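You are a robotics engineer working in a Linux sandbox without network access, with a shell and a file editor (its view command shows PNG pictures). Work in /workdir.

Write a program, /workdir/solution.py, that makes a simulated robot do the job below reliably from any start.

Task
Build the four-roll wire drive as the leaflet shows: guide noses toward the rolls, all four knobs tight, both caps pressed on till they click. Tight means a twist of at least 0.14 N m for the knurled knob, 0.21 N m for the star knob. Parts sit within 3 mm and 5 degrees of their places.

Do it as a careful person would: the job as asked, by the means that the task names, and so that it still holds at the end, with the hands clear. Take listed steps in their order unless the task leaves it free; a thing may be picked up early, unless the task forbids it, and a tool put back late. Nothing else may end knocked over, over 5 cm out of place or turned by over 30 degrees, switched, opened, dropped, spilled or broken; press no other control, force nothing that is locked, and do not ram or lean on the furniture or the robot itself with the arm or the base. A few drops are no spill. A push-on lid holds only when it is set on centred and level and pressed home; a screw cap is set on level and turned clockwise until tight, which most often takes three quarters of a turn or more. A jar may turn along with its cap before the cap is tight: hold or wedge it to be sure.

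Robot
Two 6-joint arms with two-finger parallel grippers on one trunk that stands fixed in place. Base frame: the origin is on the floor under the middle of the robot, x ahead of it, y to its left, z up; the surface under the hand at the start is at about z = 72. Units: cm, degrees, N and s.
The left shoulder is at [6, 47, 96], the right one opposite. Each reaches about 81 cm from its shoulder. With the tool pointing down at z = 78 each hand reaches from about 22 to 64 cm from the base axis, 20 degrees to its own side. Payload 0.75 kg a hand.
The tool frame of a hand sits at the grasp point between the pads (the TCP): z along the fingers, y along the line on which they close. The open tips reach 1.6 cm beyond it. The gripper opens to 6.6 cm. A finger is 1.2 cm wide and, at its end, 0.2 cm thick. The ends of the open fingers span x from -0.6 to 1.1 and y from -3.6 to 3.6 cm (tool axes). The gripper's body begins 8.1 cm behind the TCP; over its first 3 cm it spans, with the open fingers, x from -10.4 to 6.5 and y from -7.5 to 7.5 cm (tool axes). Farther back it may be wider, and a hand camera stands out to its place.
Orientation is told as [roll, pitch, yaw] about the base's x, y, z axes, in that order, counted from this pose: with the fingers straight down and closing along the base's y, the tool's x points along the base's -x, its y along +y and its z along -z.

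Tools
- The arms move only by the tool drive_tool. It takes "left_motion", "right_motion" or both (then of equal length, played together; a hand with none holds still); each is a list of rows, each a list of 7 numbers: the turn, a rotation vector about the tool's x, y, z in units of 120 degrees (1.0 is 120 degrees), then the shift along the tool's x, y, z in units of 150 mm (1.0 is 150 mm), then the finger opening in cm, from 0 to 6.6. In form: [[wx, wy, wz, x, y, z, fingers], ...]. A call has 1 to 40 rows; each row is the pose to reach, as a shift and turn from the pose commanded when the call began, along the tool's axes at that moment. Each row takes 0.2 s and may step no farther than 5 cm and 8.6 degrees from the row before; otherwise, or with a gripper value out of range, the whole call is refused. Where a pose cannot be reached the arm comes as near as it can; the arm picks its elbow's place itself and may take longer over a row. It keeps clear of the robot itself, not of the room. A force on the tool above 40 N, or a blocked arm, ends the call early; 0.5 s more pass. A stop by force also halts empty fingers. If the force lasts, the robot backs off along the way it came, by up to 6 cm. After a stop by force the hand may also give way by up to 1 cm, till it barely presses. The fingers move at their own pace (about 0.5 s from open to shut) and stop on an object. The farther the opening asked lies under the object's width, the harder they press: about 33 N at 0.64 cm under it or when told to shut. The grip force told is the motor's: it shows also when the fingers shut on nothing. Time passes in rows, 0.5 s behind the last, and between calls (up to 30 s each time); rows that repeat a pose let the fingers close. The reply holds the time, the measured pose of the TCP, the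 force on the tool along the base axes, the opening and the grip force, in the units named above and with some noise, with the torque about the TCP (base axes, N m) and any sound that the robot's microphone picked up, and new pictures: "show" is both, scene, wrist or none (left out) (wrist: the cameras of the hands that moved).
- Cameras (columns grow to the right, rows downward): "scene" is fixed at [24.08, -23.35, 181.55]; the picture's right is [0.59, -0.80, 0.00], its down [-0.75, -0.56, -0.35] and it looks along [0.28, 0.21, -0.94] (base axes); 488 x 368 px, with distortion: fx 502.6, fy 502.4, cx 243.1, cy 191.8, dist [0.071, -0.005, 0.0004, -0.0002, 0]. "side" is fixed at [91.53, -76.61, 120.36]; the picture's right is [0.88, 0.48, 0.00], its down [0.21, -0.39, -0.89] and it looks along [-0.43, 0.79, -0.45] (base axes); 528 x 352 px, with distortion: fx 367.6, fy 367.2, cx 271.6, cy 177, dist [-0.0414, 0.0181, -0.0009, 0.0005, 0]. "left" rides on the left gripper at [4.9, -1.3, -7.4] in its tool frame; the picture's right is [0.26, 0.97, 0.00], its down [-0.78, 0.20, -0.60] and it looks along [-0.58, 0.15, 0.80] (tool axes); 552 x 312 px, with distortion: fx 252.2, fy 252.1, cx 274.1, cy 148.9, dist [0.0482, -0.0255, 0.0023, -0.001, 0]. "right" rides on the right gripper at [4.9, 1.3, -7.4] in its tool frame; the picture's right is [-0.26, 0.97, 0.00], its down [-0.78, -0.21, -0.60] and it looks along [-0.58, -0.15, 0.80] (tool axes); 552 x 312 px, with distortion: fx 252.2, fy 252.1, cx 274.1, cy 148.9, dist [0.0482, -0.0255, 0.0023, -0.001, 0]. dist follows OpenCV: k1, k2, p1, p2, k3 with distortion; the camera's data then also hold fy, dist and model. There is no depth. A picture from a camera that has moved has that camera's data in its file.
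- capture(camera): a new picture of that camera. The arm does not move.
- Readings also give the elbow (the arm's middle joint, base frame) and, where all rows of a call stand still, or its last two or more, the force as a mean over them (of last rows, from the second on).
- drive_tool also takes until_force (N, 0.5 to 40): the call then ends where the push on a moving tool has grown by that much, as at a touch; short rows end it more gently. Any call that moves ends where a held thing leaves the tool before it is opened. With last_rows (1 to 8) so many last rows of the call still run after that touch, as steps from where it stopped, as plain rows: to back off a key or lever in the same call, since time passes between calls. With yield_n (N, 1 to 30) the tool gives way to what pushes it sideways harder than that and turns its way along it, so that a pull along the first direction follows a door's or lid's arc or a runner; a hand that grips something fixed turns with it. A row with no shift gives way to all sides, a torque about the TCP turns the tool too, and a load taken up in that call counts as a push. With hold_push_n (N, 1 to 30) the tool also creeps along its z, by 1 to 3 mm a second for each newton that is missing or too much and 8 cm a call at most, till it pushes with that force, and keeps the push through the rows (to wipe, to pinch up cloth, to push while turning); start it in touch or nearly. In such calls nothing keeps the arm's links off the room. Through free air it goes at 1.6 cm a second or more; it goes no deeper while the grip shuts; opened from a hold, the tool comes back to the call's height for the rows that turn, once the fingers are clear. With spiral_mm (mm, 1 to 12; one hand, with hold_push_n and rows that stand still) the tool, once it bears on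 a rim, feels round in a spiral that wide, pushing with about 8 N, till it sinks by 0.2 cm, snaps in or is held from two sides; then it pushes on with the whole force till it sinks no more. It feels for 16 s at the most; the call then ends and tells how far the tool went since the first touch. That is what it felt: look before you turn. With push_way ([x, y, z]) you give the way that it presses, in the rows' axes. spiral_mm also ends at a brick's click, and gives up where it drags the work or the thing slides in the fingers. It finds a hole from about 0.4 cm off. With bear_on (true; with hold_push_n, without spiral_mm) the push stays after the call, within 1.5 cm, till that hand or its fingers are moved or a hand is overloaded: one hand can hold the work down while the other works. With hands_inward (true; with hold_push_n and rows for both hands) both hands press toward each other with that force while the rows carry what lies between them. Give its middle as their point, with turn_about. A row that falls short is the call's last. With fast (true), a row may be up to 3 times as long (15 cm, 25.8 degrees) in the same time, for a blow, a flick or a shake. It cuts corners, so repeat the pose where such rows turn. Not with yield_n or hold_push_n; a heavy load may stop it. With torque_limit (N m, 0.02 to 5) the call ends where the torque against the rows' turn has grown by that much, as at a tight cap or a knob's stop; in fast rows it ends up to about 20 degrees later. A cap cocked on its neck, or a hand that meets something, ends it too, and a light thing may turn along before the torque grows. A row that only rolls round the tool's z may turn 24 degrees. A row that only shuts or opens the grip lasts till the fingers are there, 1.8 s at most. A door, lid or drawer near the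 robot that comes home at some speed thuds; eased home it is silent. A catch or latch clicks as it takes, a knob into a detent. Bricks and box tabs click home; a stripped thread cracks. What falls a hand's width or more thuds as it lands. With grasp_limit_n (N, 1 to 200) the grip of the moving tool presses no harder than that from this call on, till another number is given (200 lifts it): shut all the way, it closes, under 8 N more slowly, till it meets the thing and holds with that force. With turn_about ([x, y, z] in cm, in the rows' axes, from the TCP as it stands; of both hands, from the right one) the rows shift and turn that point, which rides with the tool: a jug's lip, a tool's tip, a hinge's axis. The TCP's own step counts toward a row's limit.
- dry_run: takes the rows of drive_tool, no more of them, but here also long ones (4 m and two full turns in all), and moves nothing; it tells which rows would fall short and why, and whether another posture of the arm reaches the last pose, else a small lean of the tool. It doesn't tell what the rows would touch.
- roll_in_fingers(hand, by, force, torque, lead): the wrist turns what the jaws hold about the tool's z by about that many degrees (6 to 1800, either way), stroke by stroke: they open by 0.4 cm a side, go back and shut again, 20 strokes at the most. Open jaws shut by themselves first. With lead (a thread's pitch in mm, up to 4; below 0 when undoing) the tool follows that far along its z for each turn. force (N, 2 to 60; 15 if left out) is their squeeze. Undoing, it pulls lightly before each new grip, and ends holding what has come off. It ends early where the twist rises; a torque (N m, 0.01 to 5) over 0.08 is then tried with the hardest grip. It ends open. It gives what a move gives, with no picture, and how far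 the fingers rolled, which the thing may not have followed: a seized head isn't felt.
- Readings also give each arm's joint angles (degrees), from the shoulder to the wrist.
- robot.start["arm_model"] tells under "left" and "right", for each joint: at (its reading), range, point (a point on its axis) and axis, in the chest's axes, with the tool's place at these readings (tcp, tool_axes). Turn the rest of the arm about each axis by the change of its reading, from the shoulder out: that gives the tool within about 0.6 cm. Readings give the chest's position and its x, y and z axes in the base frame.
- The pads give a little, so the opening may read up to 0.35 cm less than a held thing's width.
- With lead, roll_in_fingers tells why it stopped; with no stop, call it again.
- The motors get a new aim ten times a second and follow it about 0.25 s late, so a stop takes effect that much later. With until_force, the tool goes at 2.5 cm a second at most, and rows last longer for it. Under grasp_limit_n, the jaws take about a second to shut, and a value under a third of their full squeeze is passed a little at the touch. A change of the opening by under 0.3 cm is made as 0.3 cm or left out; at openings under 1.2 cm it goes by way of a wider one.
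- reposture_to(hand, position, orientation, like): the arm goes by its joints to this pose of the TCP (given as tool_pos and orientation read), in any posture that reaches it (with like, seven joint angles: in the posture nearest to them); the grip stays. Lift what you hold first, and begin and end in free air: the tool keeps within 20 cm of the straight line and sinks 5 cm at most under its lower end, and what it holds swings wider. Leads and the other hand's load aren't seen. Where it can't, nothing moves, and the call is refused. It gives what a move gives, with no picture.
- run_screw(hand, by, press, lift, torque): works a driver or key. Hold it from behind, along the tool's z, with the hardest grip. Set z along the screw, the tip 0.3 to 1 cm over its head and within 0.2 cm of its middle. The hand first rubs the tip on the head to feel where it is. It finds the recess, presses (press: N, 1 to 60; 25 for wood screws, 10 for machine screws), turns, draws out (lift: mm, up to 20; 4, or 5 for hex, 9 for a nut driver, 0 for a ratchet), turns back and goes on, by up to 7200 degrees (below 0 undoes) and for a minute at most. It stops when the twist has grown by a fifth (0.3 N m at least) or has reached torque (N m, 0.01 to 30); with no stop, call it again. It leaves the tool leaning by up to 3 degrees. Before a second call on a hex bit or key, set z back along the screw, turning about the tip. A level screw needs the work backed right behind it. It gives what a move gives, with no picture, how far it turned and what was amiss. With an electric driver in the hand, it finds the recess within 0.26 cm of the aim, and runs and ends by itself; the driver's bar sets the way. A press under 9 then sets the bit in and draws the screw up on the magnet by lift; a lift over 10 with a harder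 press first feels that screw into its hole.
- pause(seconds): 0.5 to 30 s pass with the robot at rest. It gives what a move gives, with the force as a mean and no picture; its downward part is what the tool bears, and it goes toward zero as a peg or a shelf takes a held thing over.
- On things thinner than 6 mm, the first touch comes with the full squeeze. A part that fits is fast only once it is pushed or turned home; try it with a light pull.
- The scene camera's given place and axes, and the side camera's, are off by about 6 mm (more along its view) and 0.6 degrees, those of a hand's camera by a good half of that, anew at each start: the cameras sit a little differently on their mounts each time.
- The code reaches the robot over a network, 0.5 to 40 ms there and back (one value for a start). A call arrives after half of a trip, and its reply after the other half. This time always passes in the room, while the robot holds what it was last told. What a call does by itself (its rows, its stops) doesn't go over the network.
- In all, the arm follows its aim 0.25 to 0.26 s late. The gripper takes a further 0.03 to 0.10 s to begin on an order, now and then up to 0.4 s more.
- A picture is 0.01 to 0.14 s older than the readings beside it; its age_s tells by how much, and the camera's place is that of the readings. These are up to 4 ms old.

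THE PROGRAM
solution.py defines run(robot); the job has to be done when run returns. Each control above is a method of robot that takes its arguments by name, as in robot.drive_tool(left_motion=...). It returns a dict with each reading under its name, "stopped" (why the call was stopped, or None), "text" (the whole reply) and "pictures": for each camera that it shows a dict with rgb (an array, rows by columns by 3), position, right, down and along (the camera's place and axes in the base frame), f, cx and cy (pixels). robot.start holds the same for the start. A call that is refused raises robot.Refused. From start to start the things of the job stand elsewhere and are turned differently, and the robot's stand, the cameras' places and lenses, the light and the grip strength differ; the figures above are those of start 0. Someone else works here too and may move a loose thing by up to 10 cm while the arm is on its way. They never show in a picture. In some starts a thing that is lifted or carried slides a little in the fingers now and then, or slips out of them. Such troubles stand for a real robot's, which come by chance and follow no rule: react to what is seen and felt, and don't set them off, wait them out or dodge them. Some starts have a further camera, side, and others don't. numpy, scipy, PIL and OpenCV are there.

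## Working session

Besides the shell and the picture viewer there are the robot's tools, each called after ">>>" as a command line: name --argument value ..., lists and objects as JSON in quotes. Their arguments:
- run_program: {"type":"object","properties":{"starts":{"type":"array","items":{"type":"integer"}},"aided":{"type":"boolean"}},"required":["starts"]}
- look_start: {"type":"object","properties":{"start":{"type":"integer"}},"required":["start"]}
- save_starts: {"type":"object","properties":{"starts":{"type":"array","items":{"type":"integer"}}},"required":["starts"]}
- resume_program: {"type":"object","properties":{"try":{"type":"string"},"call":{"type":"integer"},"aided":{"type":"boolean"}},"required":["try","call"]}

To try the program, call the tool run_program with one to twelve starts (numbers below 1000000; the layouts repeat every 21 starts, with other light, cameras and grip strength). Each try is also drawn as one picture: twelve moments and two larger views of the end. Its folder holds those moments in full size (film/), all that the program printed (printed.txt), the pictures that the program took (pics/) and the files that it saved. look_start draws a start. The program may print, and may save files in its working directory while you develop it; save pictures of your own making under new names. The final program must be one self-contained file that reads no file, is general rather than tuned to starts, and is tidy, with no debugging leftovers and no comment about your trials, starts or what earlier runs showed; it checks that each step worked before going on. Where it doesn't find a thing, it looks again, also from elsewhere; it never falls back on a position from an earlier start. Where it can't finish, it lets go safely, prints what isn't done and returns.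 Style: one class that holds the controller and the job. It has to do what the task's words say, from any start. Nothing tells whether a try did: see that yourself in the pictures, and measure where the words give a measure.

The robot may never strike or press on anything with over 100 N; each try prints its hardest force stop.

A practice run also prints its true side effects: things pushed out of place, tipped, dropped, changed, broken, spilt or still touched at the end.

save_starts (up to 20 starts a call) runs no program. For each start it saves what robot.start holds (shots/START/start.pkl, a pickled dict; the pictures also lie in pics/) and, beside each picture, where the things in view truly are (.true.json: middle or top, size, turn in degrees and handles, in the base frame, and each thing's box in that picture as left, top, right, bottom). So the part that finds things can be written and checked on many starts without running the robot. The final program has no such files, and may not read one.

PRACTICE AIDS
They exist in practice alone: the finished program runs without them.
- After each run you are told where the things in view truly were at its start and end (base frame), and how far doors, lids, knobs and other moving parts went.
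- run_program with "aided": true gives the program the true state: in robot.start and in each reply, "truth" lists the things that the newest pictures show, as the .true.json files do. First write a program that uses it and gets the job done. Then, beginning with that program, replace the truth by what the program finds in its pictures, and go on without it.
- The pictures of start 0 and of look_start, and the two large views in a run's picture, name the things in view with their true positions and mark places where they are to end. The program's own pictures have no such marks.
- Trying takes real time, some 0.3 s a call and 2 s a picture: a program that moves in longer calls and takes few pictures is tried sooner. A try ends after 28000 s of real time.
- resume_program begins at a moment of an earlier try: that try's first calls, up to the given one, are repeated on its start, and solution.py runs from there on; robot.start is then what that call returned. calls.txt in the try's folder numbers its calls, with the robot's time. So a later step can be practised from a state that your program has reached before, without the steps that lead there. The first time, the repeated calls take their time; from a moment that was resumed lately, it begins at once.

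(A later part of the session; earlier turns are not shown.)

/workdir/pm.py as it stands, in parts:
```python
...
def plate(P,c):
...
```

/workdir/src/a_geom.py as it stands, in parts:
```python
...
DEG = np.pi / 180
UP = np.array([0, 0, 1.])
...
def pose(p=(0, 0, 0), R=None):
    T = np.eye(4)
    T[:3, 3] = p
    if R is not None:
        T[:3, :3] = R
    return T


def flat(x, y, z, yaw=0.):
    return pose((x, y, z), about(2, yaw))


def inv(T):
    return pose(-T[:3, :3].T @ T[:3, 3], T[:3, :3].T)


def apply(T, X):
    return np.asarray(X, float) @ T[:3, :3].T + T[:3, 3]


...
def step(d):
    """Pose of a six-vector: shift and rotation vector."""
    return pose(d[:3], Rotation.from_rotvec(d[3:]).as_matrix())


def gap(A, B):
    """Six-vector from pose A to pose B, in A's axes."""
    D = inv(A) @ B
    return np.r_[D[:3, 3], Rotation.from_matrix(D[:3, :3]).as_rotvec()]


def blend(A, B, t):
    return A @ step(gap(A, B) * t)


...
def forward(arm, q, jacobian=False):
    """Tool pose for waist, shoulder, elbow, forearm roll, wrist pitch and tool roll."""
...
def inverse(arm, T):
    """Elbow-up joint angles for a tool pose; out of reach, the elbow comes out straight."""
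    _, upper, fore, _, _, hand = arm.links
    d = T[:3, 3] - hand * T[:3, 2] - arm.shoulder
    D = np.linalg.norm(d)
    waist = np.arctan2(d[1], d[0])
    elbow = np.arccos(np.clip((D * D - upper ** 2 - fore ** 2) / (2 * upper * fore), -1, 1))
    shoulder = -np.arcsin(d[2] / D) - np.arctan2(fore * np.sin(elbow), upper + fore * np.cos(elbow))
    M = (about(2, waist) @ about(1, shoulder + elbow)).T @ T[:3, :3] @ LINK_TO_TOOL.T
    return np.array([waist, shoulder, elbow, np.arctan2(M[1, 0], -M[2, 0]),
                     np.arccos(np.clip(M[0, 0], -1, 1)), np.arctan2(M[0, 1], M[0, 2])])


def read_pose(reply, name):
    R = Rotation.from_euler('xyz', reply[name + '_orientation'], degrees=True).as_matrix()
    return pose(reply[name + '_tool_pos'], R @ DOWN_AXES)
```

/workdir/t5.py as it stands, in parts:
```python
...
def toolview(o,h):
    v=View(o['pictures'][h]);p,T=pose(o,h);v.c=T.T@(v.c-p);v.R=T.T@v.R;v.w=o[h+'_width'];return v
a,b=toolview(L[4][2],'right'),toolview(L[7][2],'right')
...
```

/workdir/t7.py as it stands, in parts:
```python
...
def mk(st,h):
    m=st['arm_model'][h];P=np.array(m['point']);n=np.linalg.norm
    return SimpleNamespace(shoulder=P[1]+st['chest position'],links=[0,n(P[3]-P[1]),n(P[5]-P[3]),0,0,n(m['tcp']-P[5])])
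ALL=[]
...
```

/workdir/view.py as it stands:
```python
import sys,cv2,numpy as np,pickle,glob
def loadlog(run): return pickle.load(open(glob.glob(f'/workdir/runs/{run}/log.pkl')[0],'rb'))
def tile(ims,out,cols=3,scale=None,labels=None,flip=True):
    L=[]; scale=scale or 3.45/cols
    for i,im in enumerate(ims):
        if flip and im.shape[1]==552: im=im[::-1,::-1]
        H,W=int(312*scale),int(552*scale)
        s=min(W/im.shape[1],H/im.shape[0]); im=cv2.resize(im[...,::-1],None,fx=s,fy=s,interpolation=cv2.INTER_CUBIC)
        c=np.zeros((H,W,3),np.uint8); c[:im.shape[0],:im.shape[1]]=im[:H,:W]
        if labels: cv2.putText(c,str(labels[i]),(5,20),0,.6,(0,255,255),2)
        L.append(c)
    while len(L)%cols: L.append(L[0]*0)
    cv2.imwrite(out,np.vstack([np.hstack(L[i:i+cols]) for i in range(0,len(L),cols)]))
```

```bash
cd /workdir; cat > src/b_vis.py <<'E'


# ---------------------------------------------------------------- pictures and edge fitting
# An edge model is an array of rows: a point, the edge's direction, and the way to its darker side.

def make_view(picture, T=None):
    if T is None:
        u, _, v = np.linalg.svd(np.transpose([picture['right'], picture['down'], picture['along']]))
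        T = pose(picture['position'], u @ v)
    rgb = np.asarray(picture['rgb'], np.float32)
    return SimpleNamespace(
        T=T, rgb=rgb, smooth=cv2.GaussianBlur(rgb, (0, 0), .6), size=np.array(rgb.shape[1::-1]),
        focal=np.array([picture['f'], picture.get('fy', picture['f'])]),
        centre=np.array([picture['cx'], picture['cy']]),
        dist=np.array(picture.get('dist', [0] * 5), float), blockers=[], free=np.ones(rgb.shape[:2], bool))


def project(view, X):
    Y = (np.asarray(X, float) - view.T[:3, 3]) @ view.T[:3, :3]
    z = np.maximum(Y[..., 2], .05)
    x, y, k = Y[..., 0] / z, Y[..., 1] / z, view.dist
    r = np.minimum(x * x + y * y, 2.2)
    d = 1 + r * (k[0] + r * (k[1] + r * k[4]))
    return np.stack([x * d + 2 * k[2] * x * y + k[3] * (r + 2 * x * x),
                     y * d + 2 * k[3] * x * y + k[2] * (r + 2 * y * y)], -1) * view.focal + view.centre


def rays(view, pixels):
    K = np.array([[view.focal[0], 0, view.centre[0]], [0, view.focal[1], view.centre[1]], [0, 0, 1]])
    n = cv2.undistortPoints(np.array(pixels, float).reshape(-1, 1, 2), K, view.dist).reshape(-1, 2)
    d = np.c_[n, np.ones(len(n))] @ view.T[:3, :3].T
    return d / np.linalg.norm(d, axis=1)[:, None]


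def sample(image, pixels, how=cv2.INTER_CUBIC):
    m = pixels.astype(np.float32)
    return cv2.remap(image, m[..., 0], m[..., 1], how, borderMode=cv2.BORDER_REPLICATE)


def in_frame(view, X, margin=3):
    u = project(view, X)
    ahead = (X - view.T[:3, 3]) @ view.T[:3, 2] > 1
    return ahead & (u > margin).all(-1) & (u < view.size - 1 - margin).all(-1)


def hidden(X, eye, solids):
    """Which points lie behind one of the convex solids (rows of outward planes) as seen from the eye."""
    out = np.zeros(len(X), bool)
    for S in solids:
        a, b = (eye - X) @ S[:, :3].T, -S[:, 3] - X @ S[:, :3].T
        t = b / np.where(np.abs(a) < 1e-9, 1e-9, a)
        out |= np.maximum(np.where(a < 0, t, -1).max(1), 0) < np.minimum(np.where(a >= 0, t, 2).min(1), 1)
    return out


def circle(r, n=16, x=0., y=0., start=0.):
    a = start + np.arange(n) * 2 * np.pi / n
    return np.c_[x + r * np.cos(a), y + r * np.sin(a)]


def rectangle(a, b, x=0., y=0.):
    return np.array([[x - a, y - b], [x + a, y - b], [x + a, y + b], [x - a, y + b]])


def prism(outline, z0, z1, shrink=.03):
    e = np.roll(outline, -1, 0) - outline
    n = np.c_[e[:, 1], -e[:, 0]] / np.linalg.norm(e, axis=1)[:, None]
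    sides = np.c_[n, np.zeros(len(n)), shrink - (n * outline).sum(1)]
    return np.vstack([sides, [0, 0, 1, shrink - z1], [0, 0, -1, z0 + shrink]])


def line(a, b, n, dark=(0, 0, 0)):
    a, b = np.array(a, float), np.array(b, float)
    t = (.1 + .8 * (np.arange(n) + .5) / n)[:, None]
    return np.c_[a + (b - a) * t, np.tile(np.r_[(b - a) / np.linalg.norm(b - a), dark], (n, 1))]


def arc(r, z, n, middle=0., half=np.pi, x=0., y=0., out=0, up=0):
    a = middle + half * (2 * (np.arange(n) + .5) / n - 1)
    c, s, o = np.cos(a), np.sin(a), np.ones(n)
    return np.c_[x + r * c, y + r * s, z * o, -s, c, 0 * o, out * c, out * s, up * o]


def flanks(r, z0, z1, n, eye, x=0., y=0., out=0):
    """The two outlines of an upright cylinder."""
    a = np.arctan2(eye[1] - y, eye[0] - x)
    h = np.arccos(min(1, r / np.hypot(eye[0] - x, eye[1] - y)))
    ways = [np.array([np.cos(b), np.sin(b), 0]) for b in (a - h, a + h)]
    return np.vstack([line((x, y, z0) + r * w, (x, y, z1) + r * w, n, out * w) for w in ways])


def visible_edges(view, model, T):
    """Model edges that the view can see, in the model's frame."""
    eye = apply(inv(T), view.T[:3, 3])
    E, solids = model(eye)
    X = apply(T, E[:, :3])
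    return E[in_frame(view, X) & ~hidden(E[:, :3], eye, solids) & ~hidden(X, view.T[:3, 3], view.blockers)]


def edge_pixels(view, E, T):
    u = project(view, apply(T, E[:, :3]))
    t = project(view, apply(T, E[:, :3] + .01 * E[:, 3:6])) - u
    t /= np.linalg.norm(t, axis=1)[:, None] + 1e-12
    return u, t, np.c_[t[:, 1], -t[:, 0]]


def match_edges(view, E, T, reach):
    """For each model edge: the nearest picture edge across it, the normal, and whether there is one."""
    u, t, n = edge_pixels(view, E, T)
    s = np.arange(-reach - 1, reach + 1.01, .5)
    P = sum(sample(view.smooth, u[:, None] + n[:, None] * s[:, None] + t[:, None] * k) for k in (-1, 0, 1)) / 3
    d, s = P[:, 2:] - P[:, :-2], s[1:-1]
    g = np.linalg.norm(d, axis=2) / (np.linalg.norm(P[:, 1:-1], axis=2) + 40)
    darker = ((project(view, apply(T, E[:, :3] + .01 * E[:, 6:9])) - u) * n).sum(1)
    peak = (g[:, 1:-1] >= g[:, 2:]) & (g[:, 1:-1] > g[:, :-2]) & (g[:, 1:-1] > .012)
    peak &= d[:, 1:-1].sum(2) * np.sign(darker)[:, None] <= 0
    score = np.where(peak, np.sqrt(g[:, 1:-1]) * np.exp(-.5 * (s[1:-1] / (.6 * reach)) ** 2), 0)
    i, k, found = score.argmax(1) + 1, np.arange(len(u)), score.max(1) > 0
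    a, b, c = g[k, i - 1], g[k, i], g[k, i + 1]
    offset = s[i] + .25 * (a - c) / np.minimum(a - 2 * b + c, -1e-9)
    return u + n * (offset * found)[:, None], n, found


def fit_pose(views, model, T, sigma, reaches=(4, 3, 2), prior=None):
    """Pose that puts a model's edges on those of the pictures; sigma is the prior's spread in the model's axes."""
    prior, weight = T if prior is None else prior, 1 / np.array(sigma, float)
    nudges = [step(k * 1e-4) for k in np.eye(6)]
    fit = SimpleNamespace(T=T, share=0., count=0, rows=np.zeros((1, 7)))
    for reach in reaches:
        matches = [(v, E, *match_edges(v, E, T, reach))
                   for v in views for E in [visible_edges(v, model, T)] if len(E)]
        if not matches:
            return fit
        found = np.hstack([m[4] for m in matches])
        for _ in range(3):
            across = [np.hstack([((project(v, apply(M, E[:, :3])) - u) * n).sum(1) for v, E, u, n, _ in matches])
                      for M in [T] + [T @ N for N in nudges]]
            e, J = -across[0], (np.array(across[1:]) - across[0]).T / 1e-4
            w = np.sqrt(found / (1 + (e / (.25 * reach)) ** 2)) / .5
            A = np.vstack([J * w[:, None], np.diag(weight)])
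            d = np.linalg.lstsq(A, np.r_[e * w, gap(T, prior) * weight], rcond=None)[0]
            T, e = T @ step(d), e - J @ d
    return SimpleNamespace(T=T, share=(found & (np.abs(e) < .9)).mean(), count=len(e), rows=np.c_[J, e] * w[:, None])


def edge_field(view):
    """Edge directions of a picture as doubled angles, weighted by a saturating strength."""
    if not hasattr(view, 'field'):
        image = cv2.GaussianBlur(view.smooth, (0, 0), .8)
        scale = 8 * (np.linalg.norm(image, axis=2, keepdims=True) + 40)
        gx, gy = cv2.Sobel(image, cv2.CV_32F, 1, 0) / scale, cv2.Sobel(image, cv2.CV_32F, 0, 1) / scale
        xx, xy, yy = (gx * gx).sum(2), (gx * gy).sum(2), (gy * gy).sum(2)
        m = np.sqrt(xx + yy) + 1e-6
        view.field = np.dstack([xx - yy, 2 * xy]) * (view.free / (m + .02) / m)[..., None].astype(np.float32)
    return view.field


def best_shift(view, E, T, reach):
    """Picture shift that lays most model edges on picture edges, and its score."""
    u, _, n = edge_pixels(view, E, T)
    field = np.pad(edge_field(view), ((reach, reach), (reach, reach), (0, 0)))
    w = 2 * reach + 1
    score = np.zeros((w, w), np.float32)
    for (x, y), (nx, ny) in zip(np.round(u).astype(int), n):
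        score += field[y:y + w, x:x + w] @ np.float32([nx * nx - ny * ny, 2 * nx * ny])
    row, column = np.unravel_index(score.argmax(), score.shape)
    return np.array([column, row]) - reach, score.max() / (len(u) + 10)


def search_pose(view, model, guesses, reach):
    """The guessed poses, each swung about the camera onto the picture's edges, best first."""
    eye, ranked = view.T[:3, 3], []
    for T in guesses:
        E = visible_edges(view, model, T)
        if len(E) >= 10:
            shift, score = best_shift(view, E, T, reach)
            u = project(view, apply(T, E[:, :3])).mean(0)
            swing = step(np.r_[eye, np.cross(*rays(view, [u, u + shift]))]) @ pose(-eye)
            ranked.append((score, swing @ T))
    return [T for _, T in sorted(ranked, key=lambda entry: -entry[0])]


def condense(fit, floor):
    """A fit as seven-column rows [A | b] with cost |A d - b|, loosened by the model's own error."""
    rows = np.linalg.qr(fit.rows, mode='r')[:6]
    A = rows[:, :6] * floor
    return np.linalg.solve(np.linalg.cholesky(np.eye(len(rows)) + A @ A.T), rows)


def spread(shift, turn):
    return np.r_[np.broadcast_to(shift, 3), np.broadcast_to(turn, 3) * DEG]
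E
cat > src/c_shape.py <<'E'


# ---------------------------------------------------------------- shapes of the plate and the fingers
# Plate frame: on its top face at the middle pocket, x away from the robot.

PLATE_HEIGHT = 5.3
PLATE_OUTLINE = rectangle(9.462, 10.458, x=2.009)
POCKETS = (8., 0., -8.)
LANES = (3.6, -3.6)
MOTOR_X, SHAFT_X, PIN_X, STUD_X = -3.763, -2.034, 5.61, 8.914
POSTS = [(x, y, r, z0, z1) for y in LANES for x, r, z0, z1 in (
    (SHAFT_X, .485, 0, 2.213), (SHAFT_X, .279, 2.213, 3.148), (PIN_X, .283, 0, 1.371), (STUD_X, .294, 0, 2.105))]
FACES = ((0, -1), (1, -1), (0, 1), (1, 1))


def plate_model(eye):
    E, solids = [], [prism(PLATE_OUTLINE, -.92, -.11)]
    for i, (axis, sign) in enumerate(FACES):
        a, b = PLATE_OUTLINE[i - 1], PLATE_OUTLINE[i]
        z = -.919 if (eye[axis] - a[axis]) * sign > 0 else -.116
        E.append(line((*a, z), (*b, z), 14))
    for y in POCKETS:
        outer, inner = rectangle(.917, 1.416, y=y), rectangle(.647, 1.146, y=y)
        for i, (axis, sign) in enumerate(FACES):
            facing = (eye[axis] - outer[i, axis]) * sign / np.linalg.norm(eye - (0, y, 0))
            if abs(facing) > .25:
                wall = outer if facing > 0 else inner
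                E += [line((*wall[i - 1], z), (*wall[i], z), 4 - i % 2, dark) for z, dark in ((0, UP), (.42, -UP))]
        for sign in (-1, 1):
            solids.append(prism(rectangle(.138, 1.416, sign * .779, y), 0, .42, .04))
            solids.append(prism(rectangle(.917, .138, 0, y + sign * 1.278), 0, .42, .04))
    for x, y, r, z0, z1 in POSTS:
        near, plain = np.arctan2(eye[1] - y, eye[0] - x), int(x != STUD_X)
        solids.append(prism(circle(r, 16, x, y), z0, z1, .02))
        E.append(flanks(r, z0, z1, 4, eye, x, y))
        if z0 == 0:
            E.append(arc(r, 0, 3, near, 1, x, y, up=plain))
        E.append(arc(r, z1 - .05, 3, near, 1, x, y, up=-1) if r > .4 else
                 arc(r - .07, z1, 3, near + np.pi, .9, x, y, up=plain))
    foot, top = circle(.459, 6, MOTOR_X), circle(.369, 6, MOTOR_X)
    solids.append(prism(foot, 0, 1.336, .02))
    for i in range(6):
        E += [line((*foot[i - 1], 0), (*foot[i], 0), 1), line((*top[i - 1], 1.386), (*top[i], 1.386), 1),
              line((*foot[i], 0), (*foot[i], 1.286), 3)]
    return np.vstack(E), solids


# Cross-sections of a finger along the tool's z: z, far x, near x, inner y, outer y (from the pad's plane).
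FINGER = np.array([[1.731, -.196, .75, 0, .227], [-1.569, -1.387, 1.427, 0, 1.63],
                   [-4.3, -2.7, 2.9, 0, 3.2], [-8., -2.9, 2.9, 0, 4.2]])


def finger_model(opening):
    E = []
    for side in (-1, 1):
        for a, b, n, dark in (((-.196, .004, 1.731), (-2.001, .499, -3.269), 14, (1, 1, 0)),
                              ((-.196, .004, 1.731), (.75, .004, 1.731), 6, (0, 1, 0)),
                              ((.75, .227, 1.731), (1.427, 1.63, -1.569), 14, (-1, -1, 0))):
            a, b = np.add([a, b], (0, opening / 2, 0)) * (1, side, 1)
            E.append(line(a, b, n, np.multiply(dark, (1, side, 1))))
    return lambda eye: (np.vstack(E), [])


def finger_blocks(opening, grow=0.):
    """Corner points of the convex pieces of both fingers, in the tool frame."""
    return [np.array([(x, side * (opening / 2 + y), z + grow) for z, far, near, inner, outer in FINGER[i:i + 2]
                      for x in (far - grow, near + grow) for y in (inner - grow, outer + grow)])
            for side in (-1, 1) for i in range(2)]
E
cat > src/e_core.py <<'E'


# ---------------------------------------------------------------- the controller and the job

FRICTION = np.array([.22, .75, .55, .12, .15, .3]) * DEG
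CALIBRATION_PRIOR = np.r_[3, 3, .4, 3 * DEG, np.tile(np.r_[[3 * DEG] * 6, spread((.3, .3, .45), .35)], 2)]


class WireDrive:
    def __init__(self, robot):
        self.robot = robot
        self.reply = start = robot.start
        self.arms = [self.describe_arm(start, name, side) for name, side in (('left', 1), ('right', -1))]
        self.left, self.right = self.arms
        self.plate = None
        self.sightings = []
        self.calibration = np.zeros(len(CALIBRATION_PRIOR))

    @staticmethod
    def describe_arm(start, name, side):
        model = start['arm_model'][name]
        points = np.array(model['point'] + [model['tcp']])
        upper, fore, hand = np.linalg.norm(points[[3, 5, 7]] - points[[1, 3, 5]], axis=1)
        arm = SimpleNamespace(name=name, side=side, shoulder=points[1] + start['chest position'],
                              links=(0, upper, fore, 0, 0, hand), offset=np.zeros(6), bias=np.zeros(6),
                              way=np.zeros(6), grip=start[name + '_width'], width=start[name + '_width'])
        tool = read_pose(start, name)
        arm.q = inverse(arm, tool)
        arm.command = arm.q - WireDrive.sag(arm, arm.q)
        arm.mount = arm.nominal_mount = inv(tool) @ make_view(start['pictures'][name]).T
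        return arm

    # ------------------------------------------------------------ moving

    @staticmethod
    def sag(arm, q):
        """How far the joints come to rest beyond their command under the hand's weight."""
        T, J = forward(arm, q, True)
        lever = (J[:3].T + np.cross(J[3:].T, T[:3, :3] @ (-4, 0, -10)))[:, 2]
        return (np.array([.05, 0, -.9, 0, .7, 0]) - np.array([0, .015, .02, .2, .06, .2]) * lever) * DEG

    def tool(self, arm):
        """Where the tool truly is."""
        return forward(arm, arm.q + arm.offset)

    def note(self, reply):
        self.reply = reply
        for arm in self.arms:
            arm.q = inverse(arm, read_pose(reply, arm.name))
            arm.width = reply[arm.name + '_width']

    def send(self, arm, commands, grips=None, pace=3., **options):
        """Play joint commands as drive_tool rows; False if the robot cut them short."""
        grips = [arm.grip] * len(commands) if grips is None else grips
        rows, last = [], arm.command
        for q, grip in zip(commands, grips):
            sweep = np.abs(forward(arm, last, True)[1] @ (q - last))
            n = int(max(np.linalg.norm(sweep[:3]) / pace, np.linalg.norm(sweep[3:]) / (6.5 * DEG),
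                        np.abs(q - last).max() / (7.5 * DEG))) + 1
            rows += [(last + (q - last) * (i + 1) / n, grip) for i in range(n)]
            last = q
        while rows:
            batch, rows = rows[:40], rows[40:]
            origin = forward(arm, arm.command)
            motion = [[*map(float, np.roll(gap(origin, forward(arm, q)), 3) / np.repeat([120 * DEG, 15], 3)),
                       float(np.clip(grip, 0, 6.6))] for q, grip in batch]
            extra = {key: value for key, value in options.items() if key != 'show' or not rows}
            self.note(self.robot.drive_tool(**{arm.name + '_motion': motion}, **extra))
            arm.command, arm.grip = batch[-1]
            if self.reply['stopped'] or 'out of reach' in self.reply['text'] or 'hold_push_n' in options:
                arm.command, arm.bias, arm.way = arm.q - self.sag(arm, arm.q), np.zeros(6), np.zeros(6)
                return False
        return True

    def aim(self, arm, q, way):
        """Command that brings the joints to the true angles q when they arrive going that way."""
        q = q - arm.offset
        return q - self.sag(arm, q) - arm.bias + FRICTION * way

    def follow(self, arm, path, grips=None, rest=0, **options):
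        """Go through true joint angles, leading each joint by its friction."""
        last, commands = arm.q + arm.offset, []
        for q in path:
            moving = np.abs(q - last) > .06 * DEG
            arm.way = np.where(moving, np.sign(q - last), arm.way)
            last = np.where(moving, q, last)
            commands.append(self.aim(arm, q, arm.way))
        grips = None if grips is None else list(grips) + [grips[-1]] * rest
        return self.send(arm, commands + commands[-1:] * rest, grips, **options)

    def straight(self, arm, goal, stride=1.):
        """Joint angles along a straight, eased line from the tool's pose to the goal."""
        start = self.tool(arm)
        d = gap(start, goal)
        n = int(1.5 * max(np.linalg.norm(d[:3]) / stride, np.linalg.norm(d[3:]) / (5 * DEG))) + 1
        return [inverse(arm, blend(start, goal, t)) for t in ease(n)]

    def curved(self, arm, start, goal):
        """Eased line in joint space, which keeps the wrist from folding through its singularity."""
        d = gap(forward(arm, start), forward(arm, goal))
        n = int(1.5 * max(np.linalg.norm(d[:3]) / 3.5, np.abs(goal - start).max() / (7 * DEG))) + 2
        return [start + (goal - start) * t for t in ease(n)]

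    # ------------------------------------------------------------ looking

    def look(self, arm, picture=None):
        """The hand camera's picture at its calibrated pose, with the fingers marked as blocking."""
        if picture is None:
            picture = self.robot.capture(camera=arm.name)['pictures'][arm.name]
        view = make_view(picture)
        view.arm, view.opening = arm, arm.width
        view.q = inverse(arm, view.T @ inv(arm.nominal_mount))
        self.locate(view)
        blocked = np.zeros(view.free.shape, np.uint8)
        for block in finger_blocks(view.opening, .2):
            outline = cv2.convexHull(project(view, apply(view.tool, block)).astype(np.int32))
            cv2.fillConvexPoly(blocked, outline, 1)
        view.free = blocked == 0
        return view

    def locate(self, view):
        view.tool = forward(view.arm, view.q + view.arm.offset)
        view.T = view.tool @ view.arm.mount
        view.blockers = [ConvexHull(apply(view.tool, b)).equations for b in finger_blocks(view.opening, .1)]

    def set_calibration(self, x):
        self.calibration = x
        self.plate = pose(x[:3]) @ self.plate_guess @ flat(0, 0, 0, x[3])
        for arm, own in zip(self.arms, x[4:].reshape(2, 12)):
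            arm.offset, arm.mount = own[:6], arm.nominal_mount @ step(own[6:])

    def calibrate(self):
        """Joint offsets, camera mounts and plate pose that explain all sightings of the plate and fingers."""
        def residuals(x):
            self.set_calibration(x)
            out = [x / CALIBRATION_PRIOR]
            for arm, q, seen, rows in self.sightings:
                expected = inv(arm.mount)
                if q is not None:
                    expected = expected @ inv(forward(arm, q + arm.offset)) @ self.plate
                r = rows[:, :6] @ gap(seen, expected) - rows[:, 6]
                out.append(r / (1 + r @ r / 100) ** .25)
            return np.hstack(out)
        self.set_calibration(least_squares(residuals, self.calibration, x_scale=CALIBRATION_PRIOR, max_nfev=15,
                                           method='lm' if False else 'trf').x)

    def sight_fingers(self, view):
        bare = SimpleNamespace(**{**vars(view), 'blockers': [], 'free': np.ones_like(view.free)})
        model = finger_model(view.opening)
        fits = [fit_pose([bare], model, T, spread(.5, 1), (10, 6, 4, 3, 2))
                for T in search_pose(bare, model, [view.tool], 25)]
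        if fits and fits[0].share > .7:
            self.sightings.append((view.arm, None, inv(view.T) @ fits[0].T, condense(fits[0], spread(.01, .1))))
        return fits[0].share if fits else 0

    def sight_plate(self, view, doubt):
        """Find the plate in a view whose pose may be off by `doubt` degrees."""
        along, guesses = view.T[:3, 2], []
        middle = view.T[:3, 3] + 15 * along
        for roll in np.arange(-(doubt // 2), doubt // 2 + 1) * 2 * DEG:
            for depth in ((-1.6, 0, 1.6) if doubt > 4 else (-.7, 0, .7) if doubt > 1 else (0,)):
                guesses.append(step(np.r_[middle + depth * along, roll * along]) @ pose(-middle) @ self.plate)
        fits = [fit_pose([view], plate_model, T, spread(2, 5), (6, 4, 3, 2))
                for T in search_pose(view, plate_model, guesses, int(8 * doubt))[:4]]
        best = max(fits, key=lambda fit: fit.share, default=None)
        view.fit = best
        if best is None or best.share < .72 or best.count < 90:
            return False
        self.sightings.append((view.arm, view.q, inv(view.T) @ best.T, condense(best, spread(.02, .1))))
        return True
E
cat >> src/a_geom.py <<'E'


def ease(n):
    t = np.arange(1, n + 1) / n
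    return t * t * (3 - 2 * t)
E
cat > t8.py <<'E'
import glob
for f in sorted(glob.glob('src/[a-e]_*.py')): exec(open(f).read())
from view import *
np.set_printoptions(precision=2,suppress=True,linewidth=200,floatmode='fixed')
for run in ('005_start12','005_start0'):
    L=loadlog(run);W=WireDrive(SimpleNamespace(start=L[0][2]));W.plate_guess=flat(54,-4,77.3);W.set_calibration(W.calibration)
    for a in W.arms:
        I=[i for i in range(1,len(L)) if a.name in L[i][2]['pictures']][:14];n=0
        for i in I:
            t=time.time();v=W.look(a,L[i][2]['pictures'][a.name]);f=W.sight_fingers(v) if i in I[:3] else 0
            ok=W.sight_plate(v,8 if n==0 else 5 if n<3 else 2);t1=time.time()
            if ok: n+=1;e=gap(W.plate,v.fit.T);W.calibrate();print(i,a.name,'%.2f %.2f'%(f,v.fit.share),v.fit.count,e/spread(1,1),W.plate[:3,3],np.degrees(a.offset),gap(a.nominal_mount,a.mount)/spread(1,1),'%.1f %.1f'%(t1-t,time.time()-t1))
            else: print(i,'fail',v.fit and (v.fit.share,v.fit.count))
E
python t8.py
```

```text
116 left 0.91 0.90 193 [ 0.52 -1.20  0.32  1.52 -1.22 -2.67] [55.08 -4.70 77.33] [ 0.77  0.07 -0.30 -1.23 -0.36 -1.80] [ 0.30 -0.12  0.05  0.30 -0.77  0.82] 0.5 0.1
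117 left 0.90 0.95 193 [-0.03  0.06 -0.04 -0.55 -0.34 -0.17] [54.74 -4.34 77.59] [ 0.58 -0.99  1.09 -0.63 -0.20 -2.78] [ 0.32 -0.10  0.05  0.43 -0.87  0.89] 0.4 0.1
118 left 0.93 0.89 176 [ 0.02 -0.02  0.02 -0.06  0.06 -0.01] [54.75 -4.33 77.61] [ 0.59 -1.01  1.10 -0.64 -0.19 -2.79] [ 0.33 -0.09  0.05  0.44 -0.93  0.92] 0.4 0.1
119 left 0.00 0.92 206 [-0.25 -0.25 -0.05  0.36 -0.87  0.45] [54.66 -4.54 76.92] [ 0.46 -0.06  0.55 -0.72 -0.43 -3.22] [ 0.31 -0.13  0.05  0.23 -0.82  0.93] 0.3 0.2
120 left 0.00 0.82 222 [ 0.20  0.02  0.23  0.17 -0.57  0.58] [54.57 -4.55 77.24] [ 0.35 -0.48  0.79 -0.59 -0.29 -3.53] [ 0.30 -0.11  0.04  0.36 -0.73  0.97] 0.3 0.4
121 left 0.00 0.95 136 [-0.19 -0.04 -0.13 -0.27 -0.18 -0.01] [54.52 -4.68 76.86] [ 0.22  0.09  0.39 -0.49 -0.33 -3.95] [ 0.28 -0.13  0.04  0.23 -0.64  0.98] 0.2 0.3
122 left 0.00 0.91 233 [-0.04 -0.15 -0.03 -0.16 -0.08  0.14] [54.48 -4.74 76.87] [ 0.13  0.07  0.39 -0.41 -0.33 -4.16] [ 0.26 -0.13  0.04  0.23 -0.52  1.00] 0.3 0.2
123 left 0.00 0.84 165 [-0.07 -0.57 -0.15  0.12 -0.08  0.32] [54.56 -4.78 76.91] [ 0.20  0.16  0.19 -0.45 -0.32 -4.02] [ 0.27 -0.11  0.03  0.33 -0.59  0.99] 0.3 0.3
124 left 0.00 0.92 170 [-0.05 -0.04 -0.22 -0.29  0.17  0.06] [54.51 -4.76 76.91] [ 0.18  0.09  0.30 -0.45 -0.35 -4.08] [ 0.27 -0.12  0.02  0.29 -0.57  1.00] 0.2 0.3
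125 left 0.00 0.84 216 [ 0.04 -0.22 -0.11  0.18 -0.29  0.37] [54.53 -4.79 76.87] [ 0.19  0.15  0.24 -0.47 -0.36 -4.08] [ 0.28 -0.11  0.02  0.30 -0.63  0.98] 0.3 0.3
126 left 0.00 0.89 154 [ 0.05 -0.19 -0.11 -0.20 -0.18  0.19] [54.56 -4.81 76.85] [ 0.22  0.21  0.16 -0.47 -0.36 -4.04] [ 0.29 -0.10  0.01  0.36 -0.71  0.97] 0.3 0.4
127 left 0.00 0.95 222 [ 0.01 -0.08  0.02 -0.23 -0.14  0.09] [54.54 -4.81 76.88] [ 0.21  0.15  0.21 -0.47 -0.35 -4.07] [ 0.28 -0.10  0.01  0.38 -0.67  0.98] 0.3 0.3
128 left 0.00 0.93 209 [-0.18 -0.59 -0.22  0.10 -0.41  0.26] [54.52 -4.82 76.87] [ 0.20  0.15  0.23 -0.50 -0.36 -4.07] [ 0.27 -0.11  0.01  0.35 -0.64  0.98] 0.3 0.4
129 left 0.00 0.87 204 [-0.18 -0.57 -0.03 -0.04 -0.18  0.49] [54.55 -4.82 76.92] [ 0.24  0.16  0.14 -0.50 -0.34 -4.00] [ 0.28 -0.09 -0.01  0.43 -0.70  0.97] 0.3 0.5
2 fail (np.float64(0.7028571428571428), 175)
3 right 0.97 0.91 191 [-0.26  0.43  0.35 -1.46 -0.55 -0.06] [54.64 -4.74 76.92] [-1.29  0.28  0.19  1.73 -0.88 -2.10] [-0.05 -0.21 -0.09 -0.17 -0.19  0.22] 0.5 0.6
4 right 0.99 0.94 151 [ 0.10  0.02  0.05 -0.16 -0.22 -0.23] [54.40 -4.95 76.93] [-1.19 -0.39  1.45  1.57 -1.30 -1.63] [-0.08 -0.22 -0.09 -0.26 -0.05  0.27] 0.4 0.5
5 right 0.00 0.91 191 [-0.03 -0.07  0.15 -0.14 -0.17 -0.08] [54.32 -5.02 77.04] [-1.16 -0.46  1.34  1.50 -0.84 -1.41] [-0.10 -0.24 -0.09 -0.40  0.05  0.31] 0.3 0.5
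6 right 0.00 0.94 204 [ 0.02 -0.02 -0.03 -0.12  0.01 -0.04] [54.35 -4.99 77.04] [-1.16 -0.43  1.29  1.50 -0.88 -1.41] [-0.10 -0.24 -0.10 -0.37  0.07  0.31] 0.3 0.4
7 right 0.00 0.93 219 [-0.00 -0.04 -0.05 -0.30  0.10  0.29] [54.38 -4.96 77.07] [-1.14 -0.38  1.13  1.45 -0.82 -1.28] [-0.11 -0.23 -0.10 -0.32  0.10  0.31] 0.3 0.5
8 right 0.00 0.95 201 [ 0.05 -0.03  0.01 -0.12 -0.05  0.05] [54.41 -4.92 77.09] [-1.14 -0.34  1.02  1.48 -0.80 -1.32] [-0.11 -0.22 -0.10 -0.27  0.10  0.30] 0.3 0.5
9 right 0.00 0.96 228 [ 0.10 -0.01  0.01 -0.10  0.07  0.11] [54.46 -4.87 77.09] [-1.13 -0.23  0.83  1.51 -0.77 -1.31] [-0.10 -0.21 -0.10 -0.24  0.05  0.28] 0.3 0.5
10 right 0.00 0.95 210 [-0.01  0.05 -0.05  0.05  0.22 -0.15] [54.47 -4.85 77.13] [-1.13 -0.26  0.81  1.49 -0.77 -1.32] [-0.09 -0.21 -0.10 -0.20  0.01  0.27] 0.3 0.6
11 right 0.00 0.94 205 [-0.11 -0.05 -0.03 -0.06  0.20 -0.15] [54.44 -4.87 77.14] [-1.11 -0.30  0.87  1.51 -0.79 -1.27] [-0.09 -0.21 -0.10 -0.23 -0.04  0.25] 0.3 0.6
12 right 0.00 0.96 213 [-0.03 -0.01  0.03 -0.15  0.17 -0.20] [54.44 -4.86 77.14] [-1.12 -0.30  0.86  1.51 -0.79 -1.28] [-0.09 -0.22 -0.10 -0.24 -0.04  0.25] 0.3 0.5
13 right 0.00 0.92 203 [ 0.01 -0.02 -0.02 -0.06 -0.05 -0.04] [54.43 -4.87 77.15] [-1.11 -0.33  0.89  1.52 -0.80 -1.27] [-0.09 -0.21 -0.11 -0.23 -0.04  0.25] 0.3 0.5
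14 right 0.00 0.88 227 [-0.04 -0.01  0.09 -0.07  0.03 -0.16] [54.42 -4.88 77.21] [-1.11 -0.39  0.91  1.51 -0.75 -1.25] [-0.09 -0.21 -0.11 -0.22 -0.04  0.25] 0.3 0.7
15 right 0.00 0.94 218 [ 0.01  0.02 -0.02 -0.09  0.09 -0.05] [54.42 -4.88 77.22] [-1.11 -0.40  0.91  1.51 -0.75 -1.25] [-0.09 -0.21 -0.11 -0.22 -0.04  0.25] 0.2 0.5
116 fail (np.float64(0.6542553191489362), 188)
117 left 0.96 0.87 180 [-0.11 -0.93  0.42  0.01 -1.88 -1.15] [53.65 -4.64 77.28] [ 0.38 -0.22  0.46 -1.43  0.99 -0.29] [-0.19 -0.08  0.19 -0.06  0.52 -0.13] 0.5 0.1
118 left 0.99 0.88 172 [-0.04  0.10  0.03 -0.10 -0.12 -0.19] [53.91 -4.71 77.03] [ 0.61  0.61 -0.66 -1.81  1.09  0.52] [-0.19 -0.07  0.19  0.00  0.53 -0.11] 0.4 0.1
119 left 0.00 0.88 202 [ 0.17 -0.04  0.16 -0.04 -0.39  0.12] [53.79 -4.62 77.15] [ 0.53  0.20 -0.08 -1.56  1.03  0.09] [-0.18 -0.07  0.19  0.02  0.45 -0.13] 0.4 0.1
120 left 0.00 0.84 207 [ 0.08  0.08  0.00  0.12 -0.08  0.12] [53.81 -4.67 77.20] [ 0.48  0.24 -0.23 -1.47  1.09 -0.09] [-0.18 -0.06  0.19  0.07  0.47 -0.12] 0.3 0.1
121 left 0.00 0.93 127 [ 0.06  0.01  0.00  0.17 -0.09  0.08] [53.82 -4.63 77.25] [ 0.52  0.14 -0.13 -1.53  1.09  0.06] [-0.17 -0.06  0.19  0.08  0.42 -0.13] 0.2 0.1
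122 left 0.00 0.94 231 [-0.00  0.02  0.01  0.12  0.06  0.05] [53.82 -4.63 77.27] [ 0.52  0.12 -0.12 -1.54  1.10  0.08] [-0.17 -0.06  0.19  0.08  0.41 -0.13] 0.3 0.1
123 left 0.00 0.93 146 [-0.02 -0.16 -0.03  0.04  0.10 -0.16] [53.86 -4.64 77.30] [ 0.56  0.15 -0.21 -1.56  1.10  0.15] [-0.17 -0.05  0.18  0.13  0.38 -0.13] 0.3 0.2
124 left 0.00 0.90 165 [-0.03  0.00 -0.02 -0.06  0.35  0.11] [53.85 -4.65 77.32] [ 0.54  0.11 -0.18 -1.55  1.09  0.12] [-0.17 -0.06  0.18  0.10  0.41 -0.13] 0.3 0.2
125 left 0.00 0.87 210 [ 0.01 -0.09 -0.01  0.04 -0.09  0.04] [53.85 -4.65 77.31] [ 0.55  0.13 -0.19 -1.54  1.08  0.12] [-0.17 -0.05  0.18  0.11  0.39 -0.13] 0.3 0.2
126 left 0.00 0.92 139 [ 0.06 -0.10 -0.08 -0.12 -0.23  0.21] [53.86 -4.66 77.29] [ 0.56  0.15 -0.20 -1.55  1.08  0.15] [-0.16 -0.05  0.18  0.13  0.36 -0.14] 0.3 0.3
127 left 0.00 0.97 221 [-0.00  0.01  0.04  0.03 -0.06  0.04] [53.86 -4.65 77.31] [ 0.56  0.12 -0.19 -1.55  1.09  0.14] [-0.16 -0.05  0.18  0.14  0.36 -0.14] 0.3 0.3
128 left 0.00 0.90 210 [-0.03 -0.29 -0.11 -0.09  0.06  0.16] [53.86 -4.65 77.30] [ 0.58  0.15 -0.21 -1.57  1.10  0.19] [-0.17 -0.05  0.18  0.14  0.35 -0.14] 0.2 0.3
129 left 0.00 0.93 203 [ 0.04 -0.09  0.13  0.01 -0.02  0.14] [53.91 -4.69 77.27] [ 0.59  0.29 -0.41 -1.55  1.12  0.19] [-0.16 -0.04  0.17  0.17  0.33 -0.14] 0.3 0.4
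2 fail (np.float64(0.5521472392638037), 163)
3 right 0.99 0.88 208 [ 0.08 -0.40 -0.07  2.70  4.14 -5.21] [54.22 -4.39 77.27] [ 1.87  0.28 -0.03 -4.70 -1.75 -2.61] [-0.01 -0.16 -0.16  0.16  0.00 -0.01] 0.5 0.6
4 right 1.00 0.87 165 [-0.01  0.06  0.04  0.06 -0.03 -0.03] [54.12 -4.49 77.27] [ 1.83 -0.02  0.56 -4.65 -1.98 -2.58] [-0.01 -0.17 -0.16  0.14 -0.01 -0.01] 0.4 0.3
5 right 0.00 0.86 195 [ 0.00  0.02  0.07  0.13 -0.00 -0.09] [54.03 -4.58 77.32] [ 1.85 -0.20  0.80 -4.67 -1.88 -2.51] [-0.01 -0.18 -0.16  0.08 -0.01 -0.01] 0.3 0.4
6 right 0.00 0.93 214 [ 0.02 -0.01 -0.01  0.06  0.13  0.12] [54.05 -4.56 77.32] [ 1.85 -0.18  0.76 -4.67 -1.88 -2.52] [-0.01 -0.18 -0.16  0.08 -0.03 -0.01] 0.3 0.3
7 right 0.00 0.93 234 [ 0.08  0.01 -0.01  0.07  0.32  0.25] [54.08 -4.54 77.32] [ 1.86 -0.14  0.71 -4.67 -1.90 -2.55] [-0.00 -0.18 -0.16  0.06 -0.06 -0.02] 0.3 0.4
8 right 0.00 0.93 246 [ 0.10 -0.04 -0.00  0.03  0.03  0.15] [54.12 -4.50 77.33] [ 1.86 -0.07  0.56 -4.63 -1.87 -2.60] [ 0.00 -0.17 -0.16  0.11 -0.08 -0.04] 0.3 0.5
9 right 0.00 0.91 217 [0.09 0.03 0.03 0.17 0.18 0.26] [54.17 -4.44 77.32] [ 1.86  0.08  0.32 -4.59 -1.81 -2.64] [ 0.01 -0.17 -0.17  0.11 -0.14 -0.06] 0.3 0.5
10 right 0.00 0.90 229 [-0.01 -0.01 -0.04  0.02 -0.13 -0.01] [54.16 -4.45 77.32] [ 1.86  0.05  0.37 -4.58 -1.82 -2.62] [ 0.01 -0.17 -0.17  0.11 -0.15 -0.06] 0.3 0.5
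11 right 0.00 0.90 204 [-0.05 -0.03 -0.04  0.08 -0.03 -0.02] [54.13 -4.47 77.32] [ 1.87  0.01  0.43 -4.57 -1.83 -2.57] [ 0.01 -0.17 -0.17  0.11 -0.17 -0.07] 0.3 0.5
12 right 0.00 0.86 218 [-0.01  0.03 -0.04  0.01  0.16 -0.11] [54.14 -4.46 77.33] [ 1.87  0.01  0.40 -4.57 -1.84 -2.61] [ 0.01 -0.17 -0.17  0.12 -0.18 -0.08] 0.3 0.5
13 right 0.00 0.90 206 [ 0.02  0.02 -0.02  0.05  0.10  0.08] [54.15 -4.45 77.33] [ 1.87  0.03  0.37 -4.57 -1.83 -2.62] [ 0.01 -0.17 -0.17  0.12 -0.18 -0.08] 0.3 0.5
14 right 0.00 0.87 207 [-0.02 -0.02  0.08  0.00  0.00 -0.25] [54.13 -4.47 77.37] [ 1.88 -0.02  0.39 -4.60 -1.79 -2.58] [ 0.01 -0.17 -0.17  0.14 -0.17 -0.08] 0.3 0.6
15 right 0.00 0.93 216 [ 0.01  0.02 -0.00  0.03  0.15  0.04] [54.13 -4.47 77.38] [ 1.88 -0.03  0.40 -4.60 -1.79 -2.59] [ 0.01 -0.17 -0.17  0.13 -0.17 -0.08] 0.3 0.4
```

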